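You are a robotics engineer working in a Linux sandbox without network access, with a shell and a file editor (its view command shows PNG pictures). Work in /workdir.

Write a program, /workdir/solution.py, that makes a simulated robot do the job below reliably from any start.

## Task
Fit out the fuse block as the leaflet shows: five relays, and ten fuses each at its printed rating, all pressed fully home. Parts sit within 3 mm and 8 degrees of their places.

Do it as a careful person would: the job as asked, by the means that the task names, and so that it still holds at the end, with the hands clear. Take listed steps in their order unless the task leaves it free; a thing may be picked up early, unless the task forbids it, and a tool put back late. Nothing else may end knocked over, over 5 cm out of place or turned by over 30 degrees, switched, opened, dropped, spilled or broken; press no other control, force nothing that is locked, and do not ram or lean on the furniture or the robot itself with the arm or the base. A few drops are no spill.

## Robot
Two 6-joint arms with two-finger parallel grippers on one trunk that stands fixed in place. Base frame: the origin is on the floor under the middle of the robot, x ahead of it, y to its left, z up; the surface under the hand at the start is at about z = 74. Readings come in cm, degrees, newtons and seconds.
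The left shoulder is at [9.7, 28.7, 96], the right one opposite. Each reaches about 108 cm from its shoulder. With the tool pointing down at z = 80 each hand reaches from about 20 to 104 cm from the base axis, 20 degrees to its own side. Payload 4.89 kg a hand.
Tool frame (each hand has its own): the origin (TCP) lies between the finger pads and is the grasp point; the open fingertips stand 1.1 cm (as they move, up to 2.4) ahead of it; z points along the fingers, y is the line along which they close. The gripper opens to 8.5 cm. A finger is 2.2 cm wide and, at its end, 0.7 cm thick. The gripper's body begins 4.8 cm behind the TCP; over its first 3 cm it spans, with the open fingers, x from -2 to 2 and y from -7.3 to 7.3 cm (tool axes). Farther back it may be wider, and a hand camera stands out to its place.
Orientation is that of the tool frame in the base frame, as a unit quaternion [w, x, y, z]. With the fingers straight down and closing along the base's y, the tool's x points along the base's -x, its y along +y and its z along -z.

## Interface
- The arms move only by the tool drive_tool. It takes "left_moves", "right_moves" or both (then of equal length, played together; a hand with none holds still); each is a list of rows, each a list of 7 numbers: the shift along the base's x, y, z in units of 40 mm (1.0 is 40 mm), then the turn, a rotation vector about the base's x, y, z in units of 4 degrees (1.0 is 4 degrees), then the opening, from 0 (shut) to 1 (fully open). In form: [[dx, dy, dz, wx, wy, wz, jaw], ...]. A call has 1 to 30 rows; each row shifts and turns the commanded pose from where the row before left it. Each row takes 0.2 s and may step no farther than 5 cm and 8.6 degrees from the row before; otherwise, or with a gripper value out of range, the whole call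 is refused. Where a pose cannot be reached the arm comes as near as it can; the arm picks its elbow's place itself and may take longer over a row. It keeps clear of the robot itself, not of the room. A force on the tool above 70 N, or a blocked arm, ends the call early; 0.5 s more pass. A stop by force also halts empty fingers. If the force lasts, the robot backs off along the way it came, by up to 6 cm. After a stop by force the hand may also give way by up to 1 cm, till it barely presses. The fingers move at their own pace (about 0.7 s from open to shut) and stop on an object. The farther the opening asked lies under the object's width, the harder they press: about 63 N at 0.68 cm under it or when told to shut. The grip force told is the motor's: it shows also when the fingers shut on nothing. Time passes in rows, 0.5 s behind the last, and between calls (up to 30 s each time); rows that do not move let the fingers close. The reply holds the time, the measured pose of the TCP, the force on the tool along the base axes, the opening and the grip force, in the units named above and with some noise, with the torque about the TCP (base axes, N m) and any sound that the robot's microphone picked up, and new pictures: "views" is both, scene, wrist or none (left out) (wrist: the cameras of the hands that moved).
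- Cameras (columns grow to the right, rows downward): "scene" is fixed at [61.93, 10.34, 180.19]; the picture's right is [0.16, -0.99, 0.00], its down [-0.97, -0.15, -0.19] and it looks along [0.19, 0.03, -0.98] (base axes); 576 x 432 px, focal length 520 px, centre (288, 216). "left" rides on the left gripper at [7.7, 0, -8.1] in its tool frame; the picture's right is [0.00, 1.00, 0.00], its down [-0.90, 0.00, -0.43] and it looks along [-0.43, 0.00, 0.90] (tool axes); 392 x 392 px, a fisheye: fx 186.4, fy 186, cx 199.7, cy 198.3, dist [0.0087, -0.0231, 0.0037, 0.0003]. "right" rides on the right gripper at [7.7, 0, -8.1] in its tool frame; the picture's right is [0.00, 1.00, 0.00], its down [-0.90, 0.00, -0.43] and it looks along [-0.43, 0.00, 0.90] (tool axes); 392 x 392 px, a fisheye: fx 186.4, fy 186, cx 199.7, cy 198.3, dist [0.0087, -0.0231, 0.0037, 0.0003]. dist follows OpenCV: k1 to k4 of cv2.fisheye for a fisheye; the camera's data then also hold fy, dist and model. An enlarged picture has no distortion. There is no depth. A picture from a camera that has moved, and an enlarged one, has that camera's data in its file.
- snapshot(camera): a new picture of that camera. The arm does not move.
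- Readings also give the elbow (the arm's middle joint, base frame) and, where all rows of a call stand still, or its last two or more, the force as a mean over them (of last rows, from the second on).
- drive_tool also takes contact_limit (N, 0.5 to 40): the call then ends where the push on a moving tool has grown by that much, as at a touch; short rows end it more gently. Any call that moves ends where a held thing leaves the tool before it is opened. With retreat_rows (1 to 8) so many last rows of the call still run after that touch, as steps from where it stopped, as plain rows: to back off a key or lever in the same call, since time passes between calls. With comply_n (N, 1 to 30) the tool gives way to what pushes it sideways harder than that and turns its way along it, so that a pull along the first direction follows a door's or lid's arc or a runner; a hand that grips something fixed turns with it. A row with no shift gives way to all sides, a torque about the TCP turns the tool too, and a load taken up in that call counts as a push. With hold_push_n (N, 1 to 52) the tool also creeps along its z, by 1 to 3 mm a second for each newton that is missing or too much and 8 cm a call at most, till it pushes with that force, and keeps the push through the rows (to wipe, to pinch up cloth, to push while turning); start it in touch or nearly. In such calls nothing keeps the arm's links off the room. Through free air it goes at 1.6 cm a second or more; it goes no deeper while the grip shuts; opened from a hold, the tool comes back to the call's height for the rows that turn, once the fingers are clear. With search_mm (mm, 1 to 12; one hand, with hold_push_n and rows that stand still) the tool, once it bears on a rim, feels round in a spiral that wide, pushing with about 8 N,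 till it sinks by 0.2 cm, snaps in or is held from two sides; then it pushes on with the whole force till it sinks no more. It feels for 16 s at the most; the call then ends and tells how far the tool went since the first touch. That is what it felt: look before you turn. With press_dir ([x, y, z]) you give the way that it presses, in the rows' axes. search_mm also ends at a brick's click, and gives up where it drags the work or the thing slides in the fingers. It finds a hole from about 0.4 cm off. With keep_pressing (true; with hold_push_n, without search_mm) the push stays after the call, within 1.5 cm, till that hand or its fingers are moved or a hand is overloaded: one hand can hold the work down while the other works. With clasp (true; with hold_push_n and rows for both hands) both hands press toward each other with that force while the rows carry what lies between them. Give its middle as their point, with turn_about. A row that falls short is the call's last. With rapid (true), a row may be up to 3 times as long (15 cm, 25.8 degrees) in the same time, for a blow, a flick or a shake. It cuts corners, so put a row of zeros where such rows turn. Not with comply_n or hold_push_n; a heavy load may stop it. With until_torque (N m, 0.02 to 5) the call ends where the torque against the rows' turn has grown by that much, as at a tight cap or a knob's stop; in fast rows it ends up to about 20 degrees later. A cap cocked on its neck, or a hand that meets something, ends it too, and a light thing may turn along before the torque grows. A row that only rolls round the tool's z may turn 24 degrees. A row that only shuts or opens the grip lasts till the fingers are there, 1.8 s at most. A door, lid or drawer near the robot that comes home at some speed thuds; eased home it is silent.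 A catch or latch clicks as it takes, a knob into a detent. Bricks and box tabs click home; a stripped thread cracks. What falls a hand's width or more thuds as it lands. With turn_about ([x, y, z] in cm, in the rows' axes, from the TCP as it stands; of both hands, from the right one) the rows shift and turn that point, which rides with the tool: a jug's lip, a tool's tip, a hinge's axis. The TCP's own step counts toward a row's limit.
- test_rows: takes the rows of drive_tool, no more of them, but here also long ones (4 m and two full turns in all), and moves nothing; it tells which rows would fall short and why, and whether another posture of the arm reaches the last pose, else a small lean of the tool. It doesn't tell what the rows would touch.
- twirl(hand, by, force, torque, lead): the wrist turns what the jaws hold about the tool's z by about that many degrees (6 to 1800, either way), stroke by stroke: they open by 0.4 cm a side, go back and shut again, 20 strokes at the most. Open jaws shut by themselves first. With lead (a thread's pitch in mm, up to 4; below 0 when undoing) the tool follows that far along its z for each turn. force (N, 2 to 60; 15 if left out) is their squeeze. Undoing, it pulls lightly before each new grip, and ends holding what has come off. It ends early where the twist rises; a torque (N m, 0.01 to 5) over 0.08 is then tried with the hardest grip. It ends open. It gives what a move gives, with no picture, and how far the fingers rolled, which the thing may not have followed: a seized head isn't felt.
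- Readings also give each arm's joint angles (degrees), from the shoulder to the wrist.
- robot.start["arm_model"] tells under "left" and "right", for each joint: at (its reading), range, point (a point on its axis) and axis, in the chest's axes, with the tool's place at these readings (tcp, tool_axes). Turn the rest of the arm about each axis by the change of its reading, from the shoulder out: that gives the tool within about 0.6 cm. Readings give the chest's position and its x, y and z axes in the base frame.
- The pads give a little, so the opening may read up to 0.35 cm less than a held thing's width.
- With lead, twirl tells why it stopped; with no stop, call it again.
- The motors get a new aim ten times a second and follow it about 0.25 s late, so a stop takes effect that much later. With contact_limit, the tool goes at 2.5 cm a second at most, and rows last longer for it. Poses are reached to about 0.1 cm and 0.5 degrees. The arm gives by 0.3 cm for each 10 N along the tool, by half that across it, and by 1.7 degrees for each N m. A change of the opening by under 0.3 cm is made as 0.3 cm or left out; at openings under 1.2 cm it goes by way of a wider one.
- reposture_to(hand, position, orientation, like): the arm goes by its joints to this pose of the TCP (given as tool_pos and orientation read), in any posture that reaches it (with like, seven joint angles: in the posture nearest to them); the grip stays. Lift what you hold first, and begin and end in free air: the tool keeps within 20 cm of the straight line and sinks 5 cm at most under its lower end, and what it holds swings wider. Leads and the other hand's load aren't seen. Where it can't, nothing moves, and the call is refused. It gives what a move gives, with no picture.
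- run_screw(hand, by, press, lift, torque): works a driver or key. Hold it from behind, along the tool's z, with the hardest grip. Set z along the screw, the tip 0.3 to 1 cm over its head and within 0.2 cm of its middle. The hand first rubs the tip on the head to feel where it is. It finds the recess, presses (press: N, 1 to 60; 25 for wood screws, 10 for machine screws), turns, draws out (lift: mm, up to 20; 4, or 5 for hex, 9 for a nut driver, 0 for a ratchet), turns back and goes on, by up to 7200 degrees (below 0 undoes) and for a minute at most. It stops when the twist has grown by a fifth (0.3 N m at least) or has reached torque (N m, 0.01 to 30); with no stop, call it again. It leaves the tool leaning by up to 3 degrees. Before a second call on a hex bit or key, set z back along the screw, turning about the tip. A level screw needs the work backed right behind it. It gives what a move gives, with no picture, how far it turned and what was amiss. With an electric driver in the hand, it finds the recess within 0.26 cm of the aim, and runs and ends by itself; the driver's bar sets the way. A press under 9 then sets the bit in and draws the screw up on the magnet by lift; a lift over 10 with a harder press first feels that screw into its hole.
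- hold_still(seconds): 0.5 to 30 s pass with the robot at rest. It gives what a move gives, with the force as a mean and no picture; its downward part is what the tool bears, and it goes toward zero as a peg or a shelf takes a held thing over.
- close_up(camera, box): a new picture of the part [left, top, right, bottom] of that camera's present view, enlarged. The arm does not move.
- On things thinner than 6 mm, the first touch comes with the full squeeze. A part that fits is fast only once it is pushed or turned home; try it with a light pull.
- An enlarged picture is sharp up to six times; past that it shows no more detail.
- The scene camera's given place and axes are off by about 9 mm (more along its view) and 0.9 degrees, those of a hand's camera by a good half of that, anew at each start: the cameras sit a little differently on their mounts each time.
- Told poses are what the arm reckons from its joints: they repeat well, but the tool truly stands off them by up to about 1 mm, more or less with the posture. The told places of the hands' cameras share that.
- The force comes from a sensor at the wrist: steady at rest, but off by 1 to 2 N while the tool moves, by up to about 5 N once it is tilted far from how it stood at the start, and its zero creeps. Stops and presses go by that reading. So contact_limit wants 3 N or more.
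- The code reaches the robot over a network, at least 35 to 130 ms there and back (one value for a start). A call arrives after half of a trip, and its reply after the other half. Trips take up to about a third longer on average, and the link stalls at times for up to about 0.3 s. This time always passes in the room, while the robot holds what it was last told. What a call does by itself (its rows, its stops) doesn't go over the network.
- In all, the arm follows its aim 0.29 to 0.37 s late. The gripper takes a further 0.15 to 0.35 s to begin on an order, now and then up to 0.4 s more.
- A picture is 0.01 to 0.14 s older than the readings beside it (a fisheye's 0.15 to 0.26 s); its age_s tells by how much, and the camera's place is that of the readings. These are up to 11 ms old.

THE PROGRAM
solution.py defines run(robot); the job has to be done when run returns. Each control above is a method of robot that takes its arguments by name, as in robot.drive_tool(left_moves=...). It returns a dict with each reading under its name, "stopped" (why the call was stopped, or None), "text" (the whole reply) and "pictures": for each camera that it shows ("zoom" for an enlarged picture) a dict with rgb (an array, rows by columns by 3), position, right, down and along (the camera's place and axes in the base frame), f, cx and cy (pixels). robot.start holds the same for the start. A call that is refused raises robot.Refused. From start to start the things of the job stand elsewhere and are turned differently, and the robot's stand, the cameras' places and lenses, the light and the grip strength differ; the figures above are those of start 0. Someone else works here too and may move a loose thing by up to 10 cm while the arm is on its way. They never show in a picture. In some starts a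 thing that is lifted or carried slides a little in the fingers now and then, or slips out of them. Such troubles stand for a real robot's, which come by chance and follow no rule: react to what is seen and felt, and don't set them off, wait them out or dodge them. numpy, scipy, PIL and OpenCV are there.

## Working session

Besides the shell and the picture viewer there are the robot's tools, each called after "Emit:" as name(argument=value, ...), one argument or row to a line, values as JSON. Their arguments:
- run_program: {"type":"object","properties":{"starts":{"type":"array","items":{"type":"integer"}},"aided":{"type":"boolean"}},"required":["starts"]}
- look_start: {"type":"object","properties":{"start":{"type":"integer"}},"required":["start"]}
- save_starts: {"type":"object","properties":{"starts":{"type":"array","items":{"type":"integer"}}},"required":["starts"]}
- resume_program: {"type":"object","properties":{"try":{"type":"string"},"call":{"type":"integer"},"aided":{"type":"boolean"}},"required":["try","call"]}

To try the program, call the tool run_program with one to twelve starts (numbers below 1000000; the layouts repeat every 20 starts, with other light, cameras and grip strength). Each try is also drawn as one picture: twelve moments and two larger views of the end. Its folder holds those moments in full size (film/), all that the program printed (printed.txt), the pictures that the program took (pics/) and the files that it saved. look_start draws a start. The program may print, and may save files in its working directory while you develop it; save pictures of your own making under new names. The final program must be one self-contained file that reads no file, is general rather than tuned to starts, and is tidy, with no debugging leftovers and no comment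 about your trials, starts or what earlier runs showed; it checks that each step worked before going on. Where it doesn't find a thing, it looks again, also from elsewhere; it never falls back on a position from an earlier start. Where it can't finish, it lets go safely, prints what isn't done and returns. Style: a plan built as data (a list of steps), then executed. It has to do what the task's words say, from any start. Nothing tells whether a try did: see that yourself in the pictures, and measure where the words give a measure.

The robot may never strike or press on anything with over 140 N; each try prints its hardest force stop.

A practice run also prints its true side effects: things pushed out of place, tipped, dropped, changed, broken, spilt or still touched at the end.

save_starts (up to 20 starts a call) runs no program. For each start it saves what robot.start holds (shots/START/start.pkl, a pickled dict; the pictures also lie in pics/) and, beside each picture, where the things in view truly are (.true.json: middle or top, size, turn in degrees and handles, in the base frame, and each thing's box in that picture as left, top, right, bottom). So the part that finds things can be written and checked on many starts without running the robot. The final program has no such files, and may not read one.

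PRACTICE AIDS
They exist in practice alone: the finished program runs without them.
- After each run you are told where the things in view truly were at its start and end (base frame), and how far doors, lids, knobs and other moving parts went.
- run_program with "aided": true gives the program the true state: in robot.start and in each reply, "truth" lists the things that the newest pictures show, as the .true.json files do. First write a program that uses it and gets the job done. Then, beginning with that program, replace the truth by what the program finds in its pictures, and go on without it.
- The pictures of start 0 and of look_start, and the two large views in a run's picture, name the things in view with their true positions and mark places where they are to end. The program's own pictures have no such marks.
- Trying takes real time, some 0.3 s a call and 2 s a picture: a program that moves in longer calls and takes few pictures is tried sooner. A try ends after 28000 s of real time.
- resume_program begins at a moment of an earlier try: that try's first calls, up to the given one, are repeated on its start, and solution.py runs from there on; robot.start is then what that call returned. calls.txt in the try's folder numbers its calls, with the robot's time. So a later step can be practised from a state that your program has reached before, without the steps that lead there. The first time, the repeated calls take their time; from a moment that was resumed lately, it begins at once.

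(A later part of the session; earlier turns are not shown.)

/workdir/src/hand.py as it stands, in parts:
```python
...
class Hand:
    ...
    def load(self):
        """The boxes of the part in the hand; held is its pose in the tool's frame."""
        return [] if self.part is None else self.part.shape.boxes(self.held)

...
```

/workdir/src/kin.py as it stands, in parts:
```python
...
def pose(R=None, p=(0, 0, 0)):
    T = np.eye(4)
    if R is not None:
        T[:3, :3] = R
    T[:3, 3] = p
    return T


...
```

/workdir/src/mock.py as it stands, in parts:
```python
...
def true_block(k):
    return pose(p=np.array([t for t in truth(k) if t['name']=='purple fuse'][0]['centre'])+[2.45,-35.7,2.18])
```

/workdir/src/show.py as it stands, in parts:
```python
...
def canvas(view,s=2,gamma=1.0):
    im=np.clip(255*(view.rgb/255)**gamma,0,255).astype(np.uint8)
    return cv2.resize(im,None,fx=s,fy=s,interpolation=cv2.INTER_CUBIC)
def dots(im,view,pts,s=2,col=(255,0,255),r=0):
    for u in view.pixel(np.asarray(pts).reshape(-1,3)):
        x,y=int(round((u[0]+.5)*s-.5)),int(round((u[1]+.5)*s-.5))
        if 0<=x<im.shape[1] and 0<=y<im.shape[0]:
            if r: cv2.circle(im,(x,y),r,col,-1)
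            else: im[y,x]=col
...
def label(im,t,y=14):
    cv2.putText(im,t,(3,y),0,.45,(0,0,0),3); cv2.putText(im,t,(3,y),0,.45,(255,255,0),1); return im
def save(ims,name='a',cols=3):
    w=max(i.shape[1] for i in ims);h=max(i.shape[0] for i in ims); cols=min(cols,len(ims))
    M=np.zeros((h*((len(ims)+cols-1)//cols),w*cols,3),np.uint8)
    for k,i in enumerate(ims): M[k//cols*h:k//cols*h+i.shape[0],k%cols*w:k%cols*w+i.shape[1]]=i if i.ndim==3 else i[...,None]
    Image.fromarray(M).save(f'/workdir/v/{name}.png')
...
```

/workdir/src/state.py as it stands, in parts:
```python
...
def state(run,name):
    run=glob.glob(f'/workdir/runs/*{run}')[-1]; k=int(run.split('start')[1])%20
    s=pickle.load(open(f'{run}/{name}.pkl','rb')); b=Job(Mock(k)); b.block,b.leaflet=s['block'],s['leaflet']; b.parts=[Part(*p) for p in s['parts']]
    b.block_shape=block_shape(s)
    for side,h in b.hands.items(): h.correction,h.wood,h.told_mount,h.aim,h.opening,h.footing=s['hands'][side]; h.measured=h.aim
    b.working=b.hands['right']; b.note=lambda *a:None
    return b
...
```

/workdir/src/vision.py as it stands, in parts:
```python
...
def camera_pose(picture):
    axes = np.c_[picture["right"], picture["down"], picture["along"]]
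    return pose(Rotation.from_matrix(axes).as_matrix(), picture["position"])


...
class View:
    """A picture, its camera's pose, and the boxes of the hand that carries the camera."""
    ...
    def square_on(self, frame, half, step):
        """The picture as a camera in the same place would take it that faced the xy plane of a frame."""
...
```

```bash
cd /workdir/src; cat trial.py look.py state.py ed.py show.py mock.py world.py; df -h /workdir | tail -1; ls /workdir/runs | tail -20
```

```text
"""development wrapper: logs notes, keeps pictures and state"""
import os, traceback
from job import *
from show import *
import job
lean=lambda T:round(np.degrees(np.arccos(min(1,-T[2,2]))))
r1=lambda v,n=1:np.round(np.asarray(v,float),n).tolist()
class Counted:
    def __init__(s,robot): s.robot=robot; s.start=robot.start; s.Refused=robot.Refused; s.n=0; s.last=robot.start; s.truth=None
    def __getattr__(s,name):
        f=getattr(s.robot,name)
        def g(**kw):
            r=f(**kw); s.n+=1
            if 'clock' in r: s.last=r
            if r.get('truth'): s.truth=r['truth']
            if r.get('stopped') and 'contact_limit' not in kw: s.log(f'   STOPPED {r["stopped"][:140]}')
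            if r.get('heard') and 'snap' not in str(r['heard']): s.log(f'   HEARD {r["heard"]}')
            return r
        return g
    def log(s,t):
        with open('log.txt','a') as f: f.write(f'{s.n:4d} {t}\n')
class Dev(Job):
    def note(s,tag,view,*a):
        log=s.robot.log; n=s.robot.n; im=None
        if view is not None and tag!='calib':
            v=copy.copy(view); v.rgb=v.smooth=None; v.lens=dict(v.lens,rgb=np.asarray(v.lens['rgb'],np.uint8)); v.inside=None if v.inside.all() else v.inside; s.notes.append((n,tag,v,a,s.robot.truth,[(p.kind,p.T,p.rest) for p in s.parts],s.working.side if s.working else None,s.working.measured if s.working else None))
        if tag=='identify' and a[1]>1.5: log(f'identify {a[0]} {a[1]:.2f} {r1(apply(inv(s.block),apply(a[2],KINDS[a[0]][0].middle)))}')
        if tag=='relook': log(f' relook {a[0]} {a[1]:.2f} d={r1(a[2][:3,3]-a[3][:3,3],2)} {gap(a[2],a[3])[1]:.1f}')
        if tag=='transfer': t=a[2]; log(f'TRANSFER {a[0]} {a[1]}>{t.rest} {t.hand.side} w{t.width} o{t.opening:.2f} lean {lean(t.tool)}>{lean(t.target@t.grip)} at {r1(apply(inv(s.block),t.target[:3,3]))}')
        if tag=='grip': log(f' grip {a[0]} {a[1]} F{r1(a[2])}')
        if tag in('load','gripped'):
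            m=KINDS[a[0]][0].middle; d=apply(a[3],m)-apply(a[2],m); r=np.degrees(rotvec(a[3][:3,:3]@a[2][:3,:3].T))[1]
            log(f' {tag} {a[1]:.2f} d={r1(d,2)} r={r:.1f}'+' SLID'*bool(tag=='load' and np.abs(d).max()>.06))
        if tag=='inspect': log(f'inspect {a[0]} {a[1]:.2f} d={r1(a[2][:3,3]-a[3][:3,3],2)}')
        if tag=='seat': log(f' seat {a[0]:.2f} d={r1(a[1],2)}')
        if tag=='lower': log(f' lower {a[0]} {a[1]} h={a[2]:.2f} F{r1(a[3])} {a[4]}')
        if tag=='press': log(f'  press h={a[0]:.2f} F{r1(a[1])} {a[2]}')
        if tag=='leaflet': log(f'leaflet {a[0]:.2f} {pp(inv(s.block)@a[1])}')
        if tag=='calib' and a[0]<.72: log(f'calib poor {a[0]:.2f}')
        if tag=='trouble': log(f'TROUBLE {a[0]}')
        if tag=='info': log(' '.join(map(str,a)))
        if tag=='survey': log(f'SURVEY {len(s.parts)} missing {dict(s.missing())} '+str([(p.kind,p.rest) for p in s.parts if p.rest=='askew'])); s.dump('survey.pkl')
        if tag in('transfer',): s.dump(f'state_{n}.pkl')
    def dump(s,name):
        pickle.dump(dict(block=s.block,leaflet=s.leaflet,parts=[(p.kind,p.T,p.rest) for p in s.parts],edges=s.block_shape.edges,
            hands={k:(h.correction,h.wood,h.told_mount,h.aim,h.opening,h.footing) for k,h in s.hands.items()}),open(name,'wb'))
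class Forced(Dev):
    count=0
    def next_transfer(s,part,seat):
        if part.rest=='askew' and not getattr(s,'drawn',0)>=2: return None
        return super().next_transfer(part,seat)
    def draw_out(s,part):
        s.drawn=getattr(s,'drawn',0)+1; s.note('info',None,'before',part.kind,r1(apply(inv(s.block),part.middle))); super().draw_out(part)
    def set_in(s,transfer):
        s.count+=transfer.rest=='block'
        if transfer.rest!='block' or s.count%3: return super().set_in(transfer)
        hand=transfer.hand; depth=-hand.part.shape.corners[:,2].min(); s.attempted=transfer.target@transfer.grip
        s.travel(hand,shifted(transfer.target,(depth+1.6)*EZ)@inv(hand.held)); place,h=s.lower(transfer,depth,(0,0))
        if h>ENTERED_HEIGHT[hand.part.shape]: hand.rise(depth+.5); return super().set_in(transfer)
        s.note('info',None,'LEFT PROUD'); return h if s.count%2 else 0.0
def trial(robot,steps=None,Dev=Dev):
    rb=Counted(robot); jobs=[]; t0=time.time(); plan=build_plan()[:steps]
    def make(r): j=Dev(r); j.notes=[]; jobs.append(j); return j
    job.Job=make; job.build_plan=lambda:plan
    try: job.run(rb)
    except Exception as e:
        rb.log(traceback.format_exc()[-1200:]); print('FAILED',repr(e)[:200])
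    finally:
        j=jobs[0]; print(rb.n,'calls',round(time.time()-t0),'s real',sum(p.rest=='block' for p in j.parts),'seated',open('log.txt').read().count('TROUBLE'),'troubles'); j.dump('end.pkl'); pickle.dump(j.notes,open('notes.pkl','wb'))
"""look at notes of a trial: look.py run tags [from] [to]"""
import sys
from data import *
from job import *
def notes(run,tags=None,lo=0,hi=1e9,most=999):
    run=glob.glob(f'/workdir/runs/*{run}')[-1] if not os.path.isdir(run) else run
    end=pickle.load(open(f'{run}/end.pkl','rb'))
    raw=[x for x in pickle.load(open(f'{run}/notes.pkl','rb')) if (tags is None or x[1] in tags or str(x[0]) in tags) and lo<=x[0]<=hi][:most]
    return end,((n,t,View(v.lens,v.T,v.hand_boxes,v.inside),a,*r) for n,t,v,a,*r in raw)
def block_shape(end):
    s=copy.copy(BLOCK); s.edges=end['edges']; return s
def draw(end,n,t,v,a,truth,parts,*r,s=1):
    im=canvas(v,s,.8)
    if t in('relook','identify','inspect'): edges(im,v,KINDS[a[0]][0],a[2],s); txt=f'{a[0]} {a[1]:.2f}'
    elif t in('load','gripped'): edges(im,v,KINDS[a[0]][0],a[3],s); txt=f'{a[1]:.2f}'
    elif t=='seat': edges(im,v,block_shape(end),a[2],s,blinds=[b for k,T,_ in parts for b in KINDS[k][0].boxes(T)]); txt=f'{a[0]:.2f}'
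    elif t=='spots':
        txt=''
        if len(a[0]): dots(im,v,a[0],s,r=2)
    else: txt=''
    return label(im,f'{n} {t} {txt}')
if __name__=='__main__':
    lo,hi=(int(sys.argv[3]),int(sys.argv[4])) if len(sys.argv)>4 else (0,1e9)
    end,ns=notes(sys.argv[1],sys.argv[2].split(','),lo,hi,12); pick=list(ns)
    save([draw(end,*x,s=1 if len(pick)>4 else 2) for x in pick],cols=4 if len(pick)>4 else 2)
import sys; sys.path.insert(0,'/workdir/src')
from look import *
from mock import *
def state(run,name):
    run=glob.glob(f'/workdir/runs/*{run}')[-1]; k=int(run.split('start')[1])%20
    s=pickle.load(open(f'{run}/{name}.pkl','rb')); b=Job(Mock(k)); b.block,b.leaflet=s['block'],s['leaflet']; b.parts=[Part(*p) for p in s['parts']]
    b.block_shape=block_shape(s)
    for side,h in b.hands.items(): h.correction,h.wood,h.told_mount,h.aim,h.opening,h.footing=s['hands'][side]; h.measured=h.aim
    b.working=b.hands['right']; b.note=lambda *a:None
    return b
if __name__=='__main__':
  end,ns=notes('012_start102',['353','1090','992','998'])
  b=state('012_start102','end')
  ims=[]
  for n,t,v,a,truth,parts,side,tool in ns:
    if t=='identify': print(n,a[2][2,:3]); continue
    tr=[x for x in truth if 'flasher' in x['name']]; print(n,tr[0]['centre'] if tr else None,apply(a[2],CAN.middle),apply(a[3],CAN.middle))
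    flat=v.square_on(pose(p=apply(a[3],CAN.middle)),4.1,MAP_STEP); m=looks(flat,b.hands[side].wood)
    for d in [(0,0),(.15,0),(-.15,0),(0,.15),(0,-.15)]:
        T0=shifted(a[3],(*d,0)); print(d,'search',round(search(flat,CAN,[T0],0.01)[0][0],2),end=' ')
        T,ag=fit_pose(v,CAN,T0,RACKED,b.fixture_boxes()); print(round(ag,2),T[:3,3]-a[3][:3,3])
    im=canvas(v,2); edges(im,v,CAN,fit_pose(v,CAN,a[3],RACKED,b.fixture_boxes())[0],2,r=1); ims.append(im)
  save(ims)
def sub(name,*pairs):
    s=open(name).read()
    for a,b in pairs:
        assert s.count(a)==1,(name,a,s.count(a))
        s=s.replace(a,b)
    open(name,'w').write(s)
def cut(name,start,end,new):
    s=open(name).read(); a=s.index(start); b=s.index(end,a) if end else len(s)
    open(name,'w').write(s[:a]+new+s[b:])
"""development drawing helpers"""
from reach import *
from PIL import Image
import pickle,json,time,glob,os
np.set_printoptions(precision=3,suppress=True,linewidth=200)
def canvas(view,s=2,gamma=1.0):
    im=np.clip(255*(view.rgb/255)**gamma,0,255).astype(np.uint8)
    return cv2.resize(im,None,fx=s,fy=s,interpolation=cv2.INTER_CUBIC)
def dots(im,view,pts,s=2,col=(255,0,255),r=0):
    for u in view.pixel(np.asarray(pts).reshape(-1,3)):
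        x,y=int(round((u[0]+.5)*s-.5)),int(round((u[1]+.5)*s-.5))
        if 0<=x<im.shape[1] and 0<=y<im.shape[0]:
            if r: cv2.circle(im,(x,y),r,col,-1)
            else: im[y,x]=col
def edges(im,view,shape,T,s=2,col=(255,0,255),blinds=(),r=0):
    dots(im,view,apply(T,shape.seen_edges(T,view.eye,view.hand_boxes+list(blinds))[:,:3]),s,col,r)
def boxes(im,view,bs,s=2,col=(0,255,255)):
    for b in bs:
        c=b.corners()
        for i in range(8):
            for j in (1,2,4):
                if not i&j: dots(im,view,np.linspace(c[i],c[i|j],int(20+np.linalg.norm(c[i]-c[i|j])*6)),s,col)
def label(im,t,y=14):
    cv2.putText(im,t,(3,y),0,.45,(0,0,0),3); cv2.putText(im,t,(3,y),0,.45,(255,255,0),1); return im
def save(ims,name='a',cols=3):
    w=max(i.shape[1] for i in ims);h=max(i.shape[0] for i in ims); cols=min(cols,len(ims))
    M=np.zeros((h*((len(ims)+cols-1)//cols),w*cols,3),np.uint8)
    for k,i in enumerate(ims): M[k//cols*h:k//cols*h+i.shape[0],k%cols*w:k%cols*w+i.shape[1]]=i if i.ndim==3 else i[...,None]
    Image.fromarray(M).save(f'/workdir/v/{name}.png')
def pp(T): return str(np.r_[T[:3,3],np.degrees(rotvec(T[:3,:3]))].round(2))
"""kinematic stand-in for the robot (development only)"""
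from show import *
class Mock:
    class Refused(Exception): pass
    def __init__(s,k):
        s.start=pickle.load(open(f'/workdir/shots/{k}/start.pkl','rb')); s.r=dict(s.start); s.T={}; s.K={}; s.calls=0; s.rows=0; s.held={'left':0,'right':0}
        for side in ('left','right'):
            w,x,y,z=s.r[side+'_orientation']; s.T[side]=pose(Rotation.from_quat([x,y,z,w]).as_matrix(),s.r[side+'_tool_pos']); s.K[side]=Kinematics(s.start,side)
    def drive_tool(s,**kw):
        s.calls+=1
        for side in ('left','right'):
            rows=kw.get(side+'_moves')
            if rows is None: continue
            assert 1<=len(rows)<=30; s.rows+=len(rows)
            for row in rows:
                row=np.array(row); assert np.linalg.norm(row[:3])*4<5 and np.linalg.norm(row[3:6])*4<8.6,row
                T=s.T[side]; s.T[side]=pose(cv2.Rodrigues(np.radians(4*row[3:6]))[0]@T[:3,:3],T[:3,3]+4*row[:3])
                q,room=s.K[side].ik(s.T[side]); assert room[0]>0,(q,room)
            x,y,z,w=Rotation.from_matrix(s.T[side][:3,:3]).as_quat(); j=np.zeros(7); j[s.K[side].used]=q[0]
            s.r={**s.r,side+'_orientation':[w,x,y,z],side+'_tool_pos':list(s.T[side][:3,3]),side+'_joint angles':list(j),side+'_width':max(s.held[side],row[6]*8.5),'stopped':None}
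        return s.r
def truth(k):
    out={}
    for n in ('scene','left','right'):
        for t in json.load(open(f'/workdir/shots/{k}/pics/000_{n}.true.json'))['things']: out[(t['name'],*t['centre'])]=t
    return list(out.values())
def true_block(k):
    return pose(p=np.array([t for t in truth(k) if t['name']=='purple fuse'][0]['centre'])+[2.45,-35.7,2.18])
"""offline worlds from the truth files (development only)"""
from data import *
NAMES={'green fuse':'30 A fuse','red fuse':'50 A fuse','yellow fuse':'20 A fuse','blue fuse':'60 A fuse','orange fuse':'40 A fuse','purple fuse':'100 A fuse','brown fuse':'70 A fuse','round flasher relay':'flasher'}
LEAF={0:(17.8,3,-9),1:(12.5,-9.3,-8.6),3:(16.8,-13.3,11),5:(20.5,3.2,4),6:(16.4,-3,6),8:(15.2,-8.3,-2.7),9:(20.1,8.1,2.7),12:(15.4,-14,17),13:(18.8,3.2,-2.2),14:(17,-10.4,5.7),16:(16.4,-2.2,11.4),19:(16.9,-5.2,1.6)}
def populate(b,k,rng=None):
    b.block=true_block(k); x,y,yaw=LEAF.get(k,(18,-3,0)); b.leaflet=pose(rot(EZ,yaw),(x,y,-BLOCK_HEIGHT)); b.parts=[]; seen=[]
    for t in truth(k):
        kind=NAMES.get(t['name'],t['name']); p=np.array(t['centre'])
        if kind not in KINDS or any(np.linalg.norm(p-s)<.5 for s in seen): continue
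        seen.append(p); shape=KINDS[kind][0]
        if t['tilt']<20: T=pose(np.eye(3) if shape is FUSE else rot(EZ,90*np.random.randint(4)),np.r_[p[:2],75.75])
        else:
            az=t['yaw']+180 if shape is not CAN else t['yaw']
            if rng is not None: az=rng.uniform(0,360)
            R=rot(EZ,az+90)@LYING; T=pose(R,p-R@shape.middle)
        rest,T=b.squared(shape,T); b.parts.append(Part(kind,T,rest))
/dev/vda        252G  6.9G   75G   9% /
011_start100
011_start101
011_start102
011_start103
011_start104
011_start105
012_start100
012_start102
012_start103
012_start107
012_start110
012_start111
013_start105
013_start106
013_start108
013_start109
013_start113
013_start116
013_start118
013_start119
```

```bash
cd /workdir; grep -n "TROUBLE\|TRANSFER flasher\|SURVEY\|STOPPED\|HEARD\|DRAW" runs/013_start106/log.txt | head -90; ls runs/013_start106 | head -30; tail -2 runs/013_start106/calls.txt
```

```text
21: 114 SURVEY 17 missing {} [('20 A fuse', 'askew'), ('flasher', 'askew')]
81: 305 DRAW flasher [5. 0. 0.] [-2.9 -0.8  4.9] None
85: 317 TRANSFER flasher bench>bench right w2.92 o4.22 lean 10>10 at [-15.0, -21.0, -2.9]
92: 338 TRANSFER flasher bench>tray right w2.92 o4.22 lean 45>45 at [2.5, -34.2, -2.7]
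95: 347    STOPPED stopped in row 20 (right hand): the held thing left the tool; the commanded pose is now the measured one
96: 347 TROUBLE the right hand was stopped on its way (stopped in row 20 (right hand): the held thing left the tool; the commanded pose is now the measured one)
100: 364 DRAW flasher [5. 0. 0.] [-0.4  0.5  0.3] None
120: 483 TROUBLE the fingertips can't get at the flasher
137: 596 TROUBLE the fingertips can't get at the flasher
162: 725 TROUBLE the fingertips can't get at the flasher
166: 744 TROUBLE the fingertips can't get at the flasher
170: 760 TROUBLE the fingertips can't get at the flasher
186: 868 TROUBLE the fingertips can't get at the flasher
189: 883 TROUBLE the fingertips can't get at the flasher
204: 997 TROUBLE the fingertips can't get at the flasher
224:1121 TROUBLE the fingertips can't get at the flasher
227:1135 TROUBLE the fingertips can't get at the flasher
230:1149 TROUBLE the fingertips can't get at the flasher
277:1382 TROUBLE no way for [('flasher', (3.4, 0.0))], missing Counter({'flasher': 1})
528:2215    HEARD pop
537:2238 TROUBLE the fingers didn't close on the 50 A fuse
542:2256 TROUBLE the 50 A fuse is no longer where it was
546:2269 TROUBLE the 50 A fuse is no longer where it was
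552:2286 TROUBLE the fingers didn't close on the 50 A fuse
557:2313 TROUBLE the 50 A fuse is no longer where it was
563:2332 TROUBLE the fingers didn't close on the 50 A fuse
567:2351 TROUBLE the fingertips didn't meet the 50 A fuse
570:2366 TROUBLE the fingertips didn't meet the 50 A fuse
573:2383 TROUBLE the fingertips didn't meet the 50 A fuse
576:2398 TROUBLE the fingertips didn't meet the 50 A fuse
579:2409 TROUBLE the fingertips didn't meet the 50 A fuse
582:2424 TROUBLE the fingertips didn't meet the 50 A fuse
585:2435 TROUBLE the fingertips didn't meet the 50 A fuse
588:2452 TROUBLE the fingertips didn't meet the 50 A fuse
591:2468 TROUBLE the fingertips didn't meet the 50 A fuse
595:2491 TROUBLE the fingertips didn't meet the 50 A fuse
601:2518 TROUBLE the fingertips didn't meet the 50 A fuse
604:2535 TROUBLE the fingertips didn't meet the 50 A fuse
607:2546 TROUBLE the fingertips didn't meet the 50 A fuse
610:2560 TROUBLE the fingertips didn't meet the 50 A fuse
614:2586 TROUBLE the fingertips didn't meet the 50 A fuse
618:2613 TROUBLE the fingertips didn't meet the 50 A fuse
621:2628 TROUBLE the fingertips didn't meet the 50 A fuse
625:2648 TROUBLE the fingertips didn't meet the 50 A fuse
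628:2659 TROUBLE the fingertips didn't meet the 50 A fuse
631:2673 TROUBLE the fingertips didn't meet the 50 A fuse
634:2685 TROUBLE the fingertips didn't meet the 50 A fuse
643:2713    HEARD pop
668:2786 TROUBLE the 50 A fuse doesn't go into its place
686:2838 TROUBLE no way for [('flasher', (3.4, 0.0))], missing Counter({'flasher': 1})
738:3108 TROUBLE the fingertips didn't meet the 50 A fuse
750:3143 TROUBLE no way for [('flasher', (3.4, 0.0))], missing Counter({'flasher': 1})
calls.txt
end.pkl
film
film.png
log.txt
notes.pkl
pics
printed.txt
solution.py
state_119.pkl
state_1387.pkl
state_1415.pkl
state_1438.pkl
state_1462.pkl
state_1487.pkl
state_149.pkl
state_1504.pkl
state_1532.pkl
state_1567.pkl
state_1591.pkl
state_1610.pkl
state_1632.pkl
state_1653.pkl
state_166.pkl
state_1668.pkl
state_1691.pkl
state_1709.pkl
state_1733.pkl
state_1758.pkl
state_1779.pkl
3159 7400.7 s close_up
3160 7417.8 s drive_tool
```

```bash
cd /workdir; for r in runs/013_* runs/012_*; do echo $r $(grep -c TROUBLE $r/log.txt) $(tail -1 $r/calls.txt | cut -c1-80); done; grep -h TROUBLE runs/013_*/log.txt | cut -c6- | sed 's/[0-9]* A fuse/fuse/; s/\(black\|blue\|grey\) relay/relay/' | sort | uniq -c | sort -rn | cut -c1-150
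```

```text
runs/013_start105 0 1136 1751.8 s drive_tool
runs/013_start106 44 3160 7417.8 s drive_tool
runs/013_start108 1 937 1504.8 s drive_tool
runs/013_start109 0 895 1432.6 s drive_tool
runs/013_start113 3 1108 1799.0 s drive_tool
runs/013_start116 4 1297 2040.1 s drive_tool
runs/013_start118 1 1180 1906.6 s drive_tool
runs/013_start119 1 1052 1763.5 s drive_tool
runs/012_start100 0 889 1399.2 s drive_tool
runs/012_start102 6 1091 1658.0 s drive_tool
runs/012_start103 1 1004 1690.1 s drive_tool
runs/012_start107 0 895 1449.3 s drive_tool
runs/012_start110 1 801 1290.4 s drive_tool
runs/012_start111 7 1014 1569.4 s drive_tool
     22 TROUBLE the fingertips didn't meet the fuse
     11 TROUBLE the fingertips can't get at the flasher
      5 TROUBLE the fuse is no longer where it was
      3 TROUBLE the fingers didn't close on the fuse
      3 TROUBLE no way for [('flasher', (3.4, 0.0))], missing Counter({'flasher': 1})
      2 TROUBLE the fuse doesn't go into its place
      1 TROUBLE the right hand was stopped on its way (stopped in row 8 (right hand): the held thing left the tool; the commanded pose is now the meas
      1 TROUBLE the right hand was stopped on its way (stopped in row 20 (right hand): the held thing left the tool; the commanded pose is now the mea
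      1 TROUBLE the right hand was stopped on its way (None)
      1 TROUBLE the relay is no longer where it was
      1 TROUBLE the relay doesn't go into its place
      1 TROUBLE the left hand was stopped on its way (stopped in row 30 (left hand): the held thing left the tool; the commanded pose is now the measu
      1 TROUBLE the left hand was stopped on its way (stopped in row 12 (left hand): the held thing left the tool; the commanded pose is now the measu
      1 TROUBLE the fuse slipped out of the fingers
```

```bash
cd /workdir; sed -n 75,122p runs/013_start106/log.txt | cut -c1-150; echo ...; sed -n 505,566p runs/013_start106/log.txt | cut -c1-150
```

```text
 279  gripped 0.71 d=[-0.01, 0.04, -0.01] r=0.1
 285  load 0.82 d=[0.0, 0.0, -0.0] r=-0.0
 286  seat 0.95 d=[-0.01, -0.04, 0.0]
 290  lower block (0, 0) h=0.57 F[0.2, -0.7, -0.6] 
 295   press h=0.00 F[-9.1, -2.4, 28.2] snap
 298 before flasher [2.7, -18.8, -2.9]
 305 DRAW flasher [5. 0. 0.] [-2.9 -0.8  4.9] None
 312 identify flasher 3.25 [7.4, -18.5, -3.2]
 312   cost 29.9
 317  relook flasher 2.56 d=[0.03, -0.05, 0.02] 1.2
 317 TRANSFER flasher bench>bench right w2.92 o4.22 lean 10>10 at [-15.0, -21.0, -2.9]
 322  grip 2.92 2.93 F[-0.5, 0.8, 0.9]
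 323  gripped 0.60 d=[0.01, 0.01, 0.02] r=1.1
 329  load 0.91 d=[0.0, -0.0, -0.0] r=-0.0
 331  lower bench (0, 0) h=0.01 F[-0.3, 0.3, 0.7] 
 333   cost 20.7
 338  relook flasher 2.93 d=[-0.01, -0.07, 0.02] 0.9
 338 TRANSFER flasher bench>tray right w2.92 o4.22 lean 45>45 at [2.5, -34.2, -2.7]
 344  grip 2.92 2.97 F[1.4, 1.2, 0.8]
 345  gripped 0.80 d=[-0.03, -0.01, 0.01] r=0.5
 347    STOPPED stopped in row 20 (right hand): the held thing left the tool; the commanded pose is now the measured one
 347 TROUBLE the right hand was stopped on its way (stopped in row 20 (right hand): the held thing left the tool; the commanded pose is now the measur
 351 identify grey relay 1.67 [2.7, -29.1, -1.9]
 357 identify flasher 2.33 [2.1, -29.1, -1.3]
 357 before flasher [2.1, -29.1, -1.3]
 364 DRAW flasher [5. 0. 0.] [-0.4  0.5  0.3] None
 386 identify grey relay 1.59 [3.3, -27.1, -2.1]
 389 identify flasher 1.51 [3.9, -34.8, -1.0]
 392 identify grey relay 1.66 [-3.2, -23.7, -0.4]
 404 identify flasher 1.82 [7.5, -29.3, -2.0]
 461 identify 50 A fuse 3.38 [-2.5, 30.5, -2.2]
 461 identify 30 A fuse 3.01 [-2.5, 27.9, -2.2]
 461 identify 20 A fuse 3.38 [-2.5, 33.1, -2.2]
 461 identify 50 A fuse 3.01 [2.5, 33.1, -2.2]
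 461 identify 60 A fuse 2.80 [-2.5, 25.3, -2.2]
 461 identify 100 A fuse 2.70 [-2.5, 35.7, -2.2]
 461 identify 70 A fuse 2.24 [-2.5, 22.7, -2.2]
 465 identify grey relay 1.69 [-3.2, -34.1, -0.5]
 468 identify grey relay 1.58 [3.2, -21.4, -2.1]
 471 identify grey relay 1.75 [2.9, -37.0, -2.1]
 474 identify grey relay 1.55 [-3.4, -21.4, -2.1]
 477 identify grey relay 1.70 [-3.3, -37.1, -2.2]
 480 identify grey relay 1.66 [4.5, -15.0, -2.3]
 483 identify flasher 2.29 [3.3, -12.2, -2.9]
 483 before flasher [3.3, -12.2, -2.8]
 483 TROUBLE the fingertips can't get at the flasher
 496 identify black relay 2.54 [2.9, -12.5, -3.0]
 499 identify black relay 2.38 [-2.9, -13.1, -2.3]
...
2141 identify grey relay 1.58 [-3.3, -30.5, -0.4]
2144 identify flasher 1.50 [3.9, -34.9, -0.9]
2148 identify grey relay 1.59 [3.2, 32.2, -2.1]
2151 identify grey relay 1.74 [-2.9, 34.8, -0.7]
2155 identify grey relay 1.75 [-2.9, -37.0, -2.2]
2158 identify grey relay 1.78 [2.8, -37.0, -2.2]
2162 identify flasher 1.88 [3.1, 36.7, -3.0]
2165 identify flasher 1.86 [-3.0, 36.7, -2.9]
2165   cost 8.4
2171  relook grey relay 2.84 d=[0.04, 0.04, -0.03] 4.6
2171 TRANSFER grey relay askew>block right w2.8 o4.10 lean 0>0 at [3.4, -5.2, 0.0]
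2177  grip 2.8 2.88 F[-2.6, -0.2, 0.1]
2178  gripped 0.93 d=[-0.01, 0.01, 0.01] r=-0.0
2182  load 0.80 d=[0.01, -0.02, 0.02] r=-0.0
2183  seat 0.96 d=[0.03, -0.03, -0.03]
2187  lower block (0, 0) h=0.80 F[-0.9, 1.0, 0.1] 
2187 LEFT PROUD
2201   press h=0.48 F[-8.2, -0.2, 56.0] 
2203   cost 8.7
2208  relook 40 A fuse 2.87 d=[0.05, 0.01, -0.31] 3.5
2208 TRANSFER 40 A fuse askew>block right w2.92 o4.22 lean 0>1 at [-2.2, -6.5, 0.0]
2213  grip 2.92 2.93 F[-0.5, 0.3, 0.7]
2214  gripped 0.66 d=[0.01, -0.03, -0.01] r=-0.3
2215    HEARD pop
2220  load 0.88 d=[0.01, -0.0, 0.01] r=-0.0
2221  seat 0.92 d=[0.01, -0.0, 0.0]
2225  lower block (0, 0) h=0.55 F[0.9, 0.3, 0.1] 
2229   press h=0.03 F[-5.1, -1.2, 21.8] snap
2232   cost 8.6
2234  relook 50 A fuse 2.01 d=[-0.12, -0.63, 0.12] 1.8
2234 TRANSFER 50 A fuse askew>block right w2.92 o4.22 lean 0>0 at [-2.2, -11.7, 0.0]
2238  grip 2.92 0.0 F[0.1, -0.2, 0.1]
2238 TROUBLE the fingers didn't close on the 50 A fuse
2245 identify black relay 1.65 [-2.5, -10.5, 1.7]
2251 identify 50 A fuse 2.63 [-2.1, -11.7, 1.9]
2251   cost 9.5
2256  relook 50 A fuse 0.00 d=[0.0, 0.0, 0.0] 0.0
2256 TROUBLE the 50 A fuse is no longer where it was
2264 identify 50 A fuse 2.31 [-2.4, -11.7, 1.9]
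2264   cost 8.4
2269  relook 50 A fuse 0.00 d=[0.0, 0.0, 0.0] 0.0
2269 TROUBLE the 50 A fuse is no longer where it was
2276 identify 50 A fuse 2.48 [-2.2, -11.6, 2.0]
2276   cost 10.3
2280  relook 50 A fuse 2.35 d=[-0.52, -0.08, -0.53] 5.7
2280 TRANSFER 50 A fuse askew>block right w0.89 o2.19 lean 20>13 at [-2.2, -11.7, 0.0]
2286  grip 0.89 0.0 F[-0.3, 0.3, 0.2]
2286 TROUBLE the fingers didn't close on the 50 A fuse
2293 identify black relay 1.59 [-2.2, -10.7, 1.6]
2308 identify 50 A fuse 2.57 [-2.2, -11.6, 2.0]
2308   cost 14.3
2313  relook 50 A fuse 0.00 d=[0.0, 0.0, 0.0] 0.0
2313 TROUBLE the 50 A fuse is no longer where it was
2321 identify 50 A fuse 2.41 [-2.5, -11.6, 1.8]
2321   cost 15.6
2326  relook 50 A fuse 1.83 d=[0.19, -0.73, -0.12] 4.7
2326 TRANSFER 50 A fuse askew>block right w2.92 o3.82 lean 26>11 at [-2.2, -11.7, 0.0]
2332  grip 2.92 0.88 F[25.6, 3.5, 3.7]
2332 TROUBLE the fingers didn't close on the 50 A fuse
2340 identify black relay 1.70 [-2.5, -10.5, 1.8]
2346 identify 50 A fuse 2.64 [-2.2, -11.8, 1.8]
2346 before 50 A fuse [-2.2, -11.8, 1.8]
```

```bash
cd /workdir; grep -n "grey relay" runs/013_start106/log.txt | grep -v identify | cut -c1-140; sed -n 455,482p runs/013_start106/log.txt | cut -c1-120;  grep -h "press" runs/013_*/log.txt runs/012_*/log.txt | grep -v snap | head -20; grep -B12 -A12 "way (None)" runs/013_*/log.txt | cut -d- -f2- | cut -c1-150
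```

```text
48: 194  relook grey relay 4.02 d=[0.0, -0.02, -0.0] 0.3
49: 194 TRANSFER grey relay bench>bench right w2.8 o4.10 lean 35>55 at [-19.0, -7.0, -3.3]
55: 213  relook grey relay 3.36 d=[0.01, 0.0, -0.02] 0.4
56: 213 TRANSFER grey relay bench>block right w2.8 o4.10 lean 0>0 at [3.4, -5.2, 0.0]
440:1838 inspect grey relay 2.66 d=[0.14, 0.04, 0.57]
443:1858 inspect grey relay 2.66 d=[0.09, 0.01, 0.56]
514:2171  relook grey relay 2.84 d=[0.04, 0.04, -0.03] 4.6
515:2171 TRANSFER grey relay askew>block right w2.8 o4.10 lean 0>0 at [3.4, -5.2, 0.0]
688:2842 inspect grey relay 2.45 d=[0.09, 0.02, 0.47]
691:2858 inspect grey relay 2.36 d=[-0.01, 0.01, 0.02]
1891  seat 0.97 d=[0.0, 0.01, -0.0]
1892 inspect 60 A fuse 2.67 d=[-0.08, 0.0, 0.07]
1895  seat 0.99 d=[-0.02, -0.01, -0.0]
1896 inspect 40 A fuse 2.67 d=[0.05, -0.0, 0.11]
1899  seat 0.99 d=[0.0, -0.01, 0.01]
1900 inspect 20 A fuse 3.00 d=[0.06, 0.0, 0.02]
1903  seat 0.99 d=[-0.01, -0.01, 0.0]
1904 inspect 30 A fuse 2.74 d=[-0.01, -0.0, 0.01]
1908  seat 0.99 d=[-0.0, -0.0, 0.01]
1909 inspect 40 A fuse 2.96 d=[-0.07, 0.02, 0.65]
1919   press h=0.11 F[-1.9, -1.4, 19.6] snap
1924  seat 0.99 d=[-0.01, 0.01, -0.02]
1925 inspect 40 A fuse 2.74 d=[-0.05, -0.0, 0.39]
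1928  seat 0.99 d=[0.02, 0.0, 0.02]
1929 inspect 60 A fuse 3.01 d=[-0.01, 0.01, -0.01]
1932  seat 0.99 d=[0.02, 0.02, 0.0]
1933 inspect 50 A fuse 0.00 d=[0.0, 0.0, 0.0]
1939 identify 50 A fuse 2.50 [-2.2, -11.7, 1.8]
1952 identify flasher 1.74 [-2.3, -0.2, 1.4]
1955 identify black relay 1.66 [-2.0, -2.4, 1.7]
1958 identify flasher 1.55 [3.4, 3.1, 1.6]
2029 identify 70 A fuse 2.27 [-2.5, 22.7, -2.2]
2029 identify 100 A fuse 2.69 [-2.5, 35.7, -2.2]
2036 identify flasher 2.06 [-2.2, -2.8, 1.6]
2039 identify flasher 2.02 [-2.5, 4.4, 4.0]
2042 identify black relay 2.41 [5.1, -2.9, -2.5]
2046 identify black relay 1.74 [-2.1, 5.5, 2.3]
2050 identify black relay 1.78 [-2.0, -7.4, 2.1]
 283   press h=0.39 F[-7.4, -4.3, 57.8] 
 243   press h=0.49 F[-9.0, -3.3, 63.6] 
1852   press h=0.48 F[-15.7, -3.9, 60.6] 
2201   press h=0.48 F[-8.2, -0.2, 56.0] 
 218   press h=0.39 F[-12.0, -6.3, 60.8] 
 225   press h=0.41 F[-11.0, -5.3, 59.8] 
 225   press h=0.38 F[-2.5, 0.1, 59.1] 
 270   press h=0.07 F[-8.5, -1.8, 39.6] 
 287   press h=0.11 F[-8.7, -1.7, 40.7] 
 434   press h=0.08 F[6.3, -3.6, 57.7] 
 834  lower holder (0, 0) h=0.10 F[0.4, -4.9, -1.5] 
 836   cost 6.3
 841  relook 50 A fuse 3.03 d=[0.03, 0.03, 0.02] 2.0
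 841 TRANSFER 50 A fuse holder>block left w0.89 o2.19 lean 0>0 at [-2.2, -11.7, 0.0]
 845  grip 0.89 0.88 F[-0.2, -0.8, 0.0]
 846  gripped 0.59 d=[0.02, 0.05, -0.01] r=0.1
 852  load 0.92 d=[-0.0, 0.0, 0.0] r=-0.1
 853  seat 0.99 d=[0.01, 0.01, -0.02]
 857  lower block (0, 0) h=0.48 F[-0.1, -0.8, -0.1] 
 857 LEFT PROUD
 868   press h=-0.00 F[-1.6, -0.6, 12.2] snap
 870 before 60 A fuse [-34.6, 34.0, -3.9]
runs/013_start116/log.txt: 874 TROUBLE the right hand was stopped on its way (None)
 889 identify 60 A fuse 3.53 [-34.6, 34.1, -3.9]
 889 before 60 A fuse [-34.6, 34.1, -3.9]
 896 DRAW 60 A fuse [5. 0. 0.] [-1.7 -0.5  5.8] None
 903 identify 60 A fuse 3.53 [-29.7, 34.0, -4.0]
 903 before 60 A fuse [-29.7, 34.0, -3.9]
 910 DRAW 60 A fuse [2.5 4.3 0. ] [-0.9 -4.3  8.2] None
 917 identify 60 A fuse 3.53 [-27.2, 38.3, -4.0]
 917 before 60 A fuse [-27.2, 38.3, -3.9]
 924 DRAW 60 A fuse [0. 5. 0.] [ 0.7 -3.5  6.2] None
 931 identify 60 A fuse 3.54 [-27.1, 43.1, -4.0]
 931 before 60 A fuse [-27.1, 43.1, -3.9]
 937 DRAW 60 A fuse [0. 5. 0.] [-0.1 -2.5  6.1] None
```

```bash
cd /workdir/src; python -c "
from state import *
b=state('013_start106','end'); print(b.hands['right'].arm.limits)
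import glob
ims=[]
for k in (0,1,2,3,5,16):
    s=pickle.load(open(f'/workdir/shots/{k}/start.pkl','rb')); p=s['pictures']['scene']; v=View(p,camera_pose(p)); B=true_block(k)
    f=v.square_on(pose(rot(EZ,-90),(B[0,3],B[1,3],74)),(75,50),0.4); im=canvas(f,1)
    for x in (-36,-29,0): dots(im,f,[(B[0,3]+x,B[1,3]+y,74) for y in range(-70,71,2)],1)
    for y in (-60,60): dots(im,f,[(B[0,3]+x,B[1,3]+y,74) for x in range(-40,41,2)],1)
    ims.append(label(im,f'{k} {B[:2,3].round(1)}'))
save(ims)
"
```

```text
[[-170.  170.]
 [ -95.  112.]
 [   2.  164.]
 [ -66.  273.]
 [-170.  170.]
 [-175.  175.]]
```

View /workdir/v/a.png

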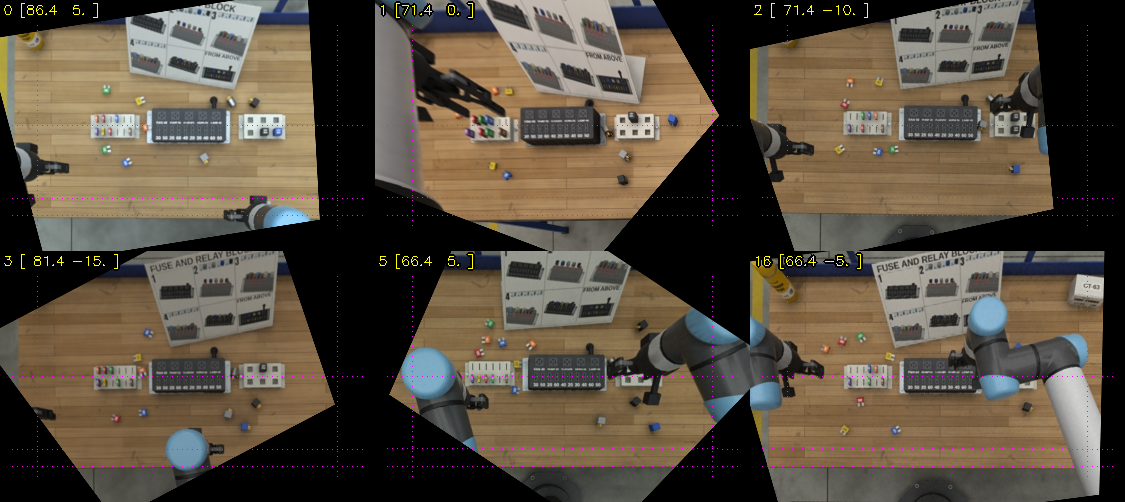

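```bash
cd /workdir; grep -B6 -A7 "press h=0.[345].*F\[.*\] $" runs/013_*/log.txt runs/012_*/log.txt | grep -v "seat 0\|identify\|cost" | sed 's/runs\///; s/\/log.txt//' | cut -c1-130 | head -90
```

```text
013_start105- 255  grip 2.8 2.8 F[0.6, 0.0, 1.6]
013_start105- 256  gripped 0.87 d=[0.02, -0.03, 0.05] r=-0.0
013_start105- 262  load 0.90 d=[0.0, -0.01, -0.0] r=-0.0
013_start105- 267  lower block (0, 0) h=0.55 F[0.3, -0.3, 0.8] 
013_start105- 267 LEFT PROUD
013_start105: 283   press h=0.39 F[-7.4, -4.3, 57.8] 
013_start105- 290  relook black relay 3.21 d=[-0.02, 0.01, -0.03] 0.1
013_start105- 290 TRANSFER black relay bench>bench right w2.8 o4.10 lean 0>0 at [-14.7, -28.0, -3.0]
013_start105- 296  grip 2.8 2.8 F[0.6, -0.4, 1.9]
013_start105- 297  gripped 0.65 d=[0.03, -0.1, 0.06] r=0.3
013_start105- 302  load 0.84 d=[-0.0, -0.0, -0.0] r=-0.0
013_start105- 306  lower bench (0, 0) h=-0.03 F[0.4, -0.9, 0.9] 
--
013_start106- 219  grip 2.8 2.79 F[-0.5, -0.3, 0.4]
013_start106- 220  gripped 0.83 d=[0.01, 0.01, 0.02] r=0.1
013_start106- 224  load 0.89 d=[-0.0, 0.0, -0.0] r=-0.1
013_start106- 229  lower block (0, 0) h=0.82 F[-0.8, -0.8, 1.1] 
013_start106- 229 LEFT PROUD
013_start106: 243   press h=0.49 F[-9.0, -3.3, 63.6] 
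013_start106- 250  relook black relay 4.06 d=[0.0, -0.0, -0.03] 0.1
013_start106- 250 TRANSFER black relay bench>bench right w2.8 o4.10 lean 45>45 at [-19.0, -21.0, -3.3]
013_start106- 256  grip 2.8 2.79 F[1.2, -0.1, 0.6]
013_start106- 257  gripped 0.99 d=[0.0, -0.07, 0.02] r=0.9
013_start106- 263  load 0.70 d=[-0.0, 0.0, -0.03] r=-1.0
013_start106- 267  lower bench (0, 0) h=-0.03 F[-1.2, 0.0, 2.5] 
--
013_start106-1829 inspect black relay 2.97 d=[-0.03, 0.0, -0.01]
013_start106-1833 inspect blue relay 3.78 d=[-0.03, 0.0, 0.02]
013_start106-1838 inspect grey relay 2.66 d=[0.14, 0.04, 0.57]
013_start106:1852   press h=0.48 F[-15.7, -3.9, 60.6] 
013_start106-1858 inspect grey relay 2.66 d=[0.09, 0.01, 0.56]
013_start106-1862 inspect black relay 2.98 d=[-0.03, 0.01, 0.03]
013_start106-1867 inspect 30 A fuse 2.81 d=[0.0, -0.0, -0.01]
--
013_start106-2177  grip 2.8 2.88 F[-2.6, -0.2, 0.1]
013_start106-2178  gripped 0.93 d=[-0.01, 0.01, 0.01] r=-0.0
013_start106-2182  load 0.80 d=[0.01, -0.02, 0.02] r=-0.0
013_start106-2187  lower block (0, 0) h=0.80 F[-0.9, 1.0, 0.1] 
013_start106-2187 LEFT PROUD
013_start106:2201   press h=0.48 F[-8.2, -0.2, 56.0] 
013_start106-2208  relook 40 A fuse 2.87 d=[0.05, 0.01, -0.31] 3.5
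013_start106-2208 TRANSFER 40 A fuse askew>block right w2.92 o4.22 lean 0>1 at [-2.2, -6.5, 0.0]
013_start106-2213  grip 2.92 2.93 F[-0.5, 0.3, 0.7]
013_start106-2214  gripped 0.66 d=[0.01, -0.03, -0.01] r=-0.3
013_start106-2215    HEARD pop
013_start106-2220  load 0.88 d=[0.01, -0.0, 0.01] r=-0.0
--
013_start109- 193  grip 2.8 2.79 F[-0.5, -0.5, 0.4]
013_start109- 194  gripped 0.85 d=[0.02, -0.07, 0.02] r=0.0
013_start109- 198  load 0.92 d=[0.0, -0.0, -0.0] r=-0.1
013_start109- 203  lower block (0, 0) h=0.57 F[-0.1, -0.4, 0.1] 
013_start109- 203 LEFT PROUD
013_start109: 218   press h=0.39 F[-12.0, -6.3, 60.8] 
013_start109- 225  relook flasher 3.06 d=[0.03, 0.07, 0.0] 1.3
013_start109- 225 TRANSFER flasher bench>bench right w2.92 o4.22 lean 35>55 at [-14.0, -21.0, -3.3]
013_start109- 231  grip 2.92 2.92 F[1.3, 1.5, 0.1]
013_start109- 232  gripped 0.75 d=[0.02, -0.05, 0.03] r=0.8
013_start109- 235  load 0.83 d=[0.0, -0.0, -0.0] r=0.0
013_start109- 237  lower bench (0, 0) h=-0.10 F[0.8, -4.0, 3.4] 
--
013_start116- 196  grip 2.8 2.8 F[-0.4, 0.3, 0.9]
013_start116- 197  gripped 0.83 d=[0.04, 0.06, 0.03] r=-0.1
013_start116- 203  load 0.91 d=[0.0, -0.0, -0.0] r=-0.1
013_start116- 208  lower block (0, 0) h=0.83 F[-0.6, 0.5, 1.8] 
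013_start116- 208 LEFT PROUD
013_start116: 225   press h=0.41 F[-11.0, -5.3, 59.8] 
013_start116- 232  relook black relay 3.89 d=[-0.04, 0.01, -0.0] 0.5
013_start116- 232 TRANSFER black relay bench>bench right w2.8 o4.10 lean 45>45 at [-14.0, -35.0, -3.3]
013_start116- 238  grip 2.8 2.8 F[0.9, 0.0, 1.7]
013_start116- 239  gripped 0.93 d=[0.05, 0.04, 0.04] r=-0.3
013_start116- 245  load 0.76 d=[0.0, 0.0, -0.01] r=0.0
013_start116- 248  lower bench (0, 0) h=-0.03 F[-0.9, 0.8, 3.0] 
--
013_start119- 195  grip 2.8 2.8 F[-0.2, 1.2, 0.3]
013_start119- 196  gripped 0.82 d=[-0.03, -0.03, 0.02] r=-0.2
013_start119- 202  load 0.92 d=[0.0, -0.0, 0.01] r=-0.0
013_start119- 207  lower block (0, 0) h=0.61 F[0.2, 2.0, 0.5] 
013_start119- 207 LEFT PROUD
013_start119: 225   press h=0.38 F[-2.5, 0.1, 59.1] 
013_start119- 233  relook flasher 2.93 d=[-0.01, -0.14, -0.04] 1.1
013_start119- 233 TRANSFER flasher bench>bench right w4.3 o5.60 lean 10>5 at [-14.9, -21.5, -2.9]
013_start119- 239  grip 4.3 4.27 F[-0.4, 1.3, 0.0]
013_start119- 240  gripped 0.72 d=[0.0, 0.08, 0.05] r=0.8
013_start119- 246  load 0.85 d=[-0.0, -0.0, 0.01] r=0.0
013_start119- 250  lower bench (0, 0) h=-0.08 F[-0.9, 0.8, 0.4] 
```

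```bash
cd /workdir; for k in 105 106 108 109 113 116 118 119; do echo == $k; grep -A1 "LEFT PROUD" runs/013_start$k/log.txt | grep press | cut -c1-70 | head -3; grep -A3 "inspect .*\(relay\|flasher\).*, 0\.[2-9][0-9]*\]" runs/013_start$k/log.txt | grep -v "seat\|^--" | cut -c1-90; done; sed -n 262,284p runs/013_start105/calls.txt
```

```text
== 105
 283   press h=0.39 F[-7.4, -4.3, 57.8] 
 572   press h=0.06 F[0.0, -0.4, 14.6] snap
1026   press h=-0.07 F[-0.8, 0.8, 14.1] snap
1045 inspect grey relay 2.56 d=[0.08, 0.03, 0.45]
1056   press h=0.02 F[-9.9, -5.4, 31.2] snap
1062 inspect grey relay 2.91 d=[-0.0, 0.02, 0.08]
== 106
 243   press h=0.49 F[-9.0, -3.3, 63.6] 
1528   press h=-0.02 F[-0.3, 2.6, 20.4] snap
2201   press h=0.48 F[-8.2, -0.2, 56.0] 
1838 inspect grey relay 2.66 d=[0.14, 0.04, 0.57]
1852   press h=0.48 F[-15.7, -3.9, 60.6] 
1858 inspect grey relay 2.66 d=[0.09, 0.01, 0.56]
1862 inspect black relay 2.98 d=[-0.03, 0.01, 0.03]
2842 inspect grey relay 2.45 d=[0.09, 0.02, 0.47]
2852   press h=-0.09 F[-16.9, -4.7, 45.5] snap
2858 inspect grey relay 2.36 d=[-0.01, 0.01, 0.02]
== 108
 253   press h=0.01 F[-7.0, -4.5, 33.1] snap
 552   press h=-0.02 F[-2.7, -2.1, 14.2] snap
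 840   press h=0.03 F[0.6, -0.2, 10.2] snap
== 109
 218   press h=0.39 F[-12.0, -6.3, 60.8] 
 461   press h=0.01 F[-3.2, -1.0, 16.2] snap
 783   press h=-0.01 F[-0.7, 1.5, 13.4] snap
 793 inspect blue relay 3.90 d=[0.03, 0.03, 0.36]
 803   press h=-0.05 F[-14.6, 4.6, 37.9] snap
 809 inspect blue relay 3.87 d=[-0.01, -0.0, -0.0]
== 113
 248   press h=-0.03 F[-3.8, -1.0, 27.6] snap
 540   press h=-0.00 F[-5.1, 2.3, 16.4] snap
1010   press h=-0.07 F[-1.2, 1.5, 15.0] snap
== 116
 225   press h=0.41 F[-11.0, -5.3, 59.8] 
 503   press h=0.15 F[-1.6, 0.3, 8.3] snap
 868   press h=-0.00 F[-1.6, -0.6, 12.2] snap
1056 inspect blue relay 3.50 d=[0.06, 0.05, 0.46]
1068   press h=-0.04 F[-11.7, 1.1, 36.1] snap
1074 inspect blue relay 3.32 d=[0.0, -0.01, 0.01]
1083 inspect grey relay 1.61 d=[-0.01, 0.04, 0.82]
1095 identify grey relay 3.19 [3.4, -5.2, 2.5]
1099 inspect black relay 2.67 d=[-0.04, -0.0, 0.03]
1281 inspect grey relay 2.85 d=[-0.03, -0.03, 0.81]
1290   press h=0.04 F[-9.2, -3.4, 34.3] snap
1296 inspect grey relay 1.86 d=[-0.03, 0.0, 0.03]
== 118
 273   press h=0.01 F[-5.7, 4.3, 26.4] snap
 542   press h=0.03 F[-0.2, 1.0, 14.0] snap
1007   press h=-0.07 F[-4.8, 3.2, 20.7] snap
== 119
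 225   press h=0.38 F[-2.5, 0.1, 59.1] 
 520   press h=-0.03 F[-5.4, 0.9, 25.0] snap
 906   press h=0.01 F[-1.4, -0.5, 15.5] snap
 916 inspect blue relay 2.36 d=[0.0, 0.09, 0.46]
 927   press h=-0.01 F[-9.5, -2.3, 28.9] snap
 933 inspect blue relay 3.36 d=[0.0, 0.01, 0.04]
262 435.4 s close_up
263 435.5 s close_up
264 436.7 s drive_tool
265 437.7 s drive_tool
266 438.8 s drive_tool
267 441.6 s drive_tool
268 442.9 s drive_tool
269 444.4 s drive_tool
270 445.9 s drive_tool
271 447.4 s drive_tool
272 448.4 s drive_tool
273 449.5 s drive_tool
274 450.5 s drive_tool
275 453.2 s drive_tool
276 454.4 s drive_tool
277 455.7 s drive_tool
278 456.9 s drive_tool
279 458.2 s drive_tool
280 459.4 s drive_tool
281 460.7 s drive_tool
282 462.0 s drive_tool
283 463.2 s drive_tool
284 464.7 s drive_tool
```

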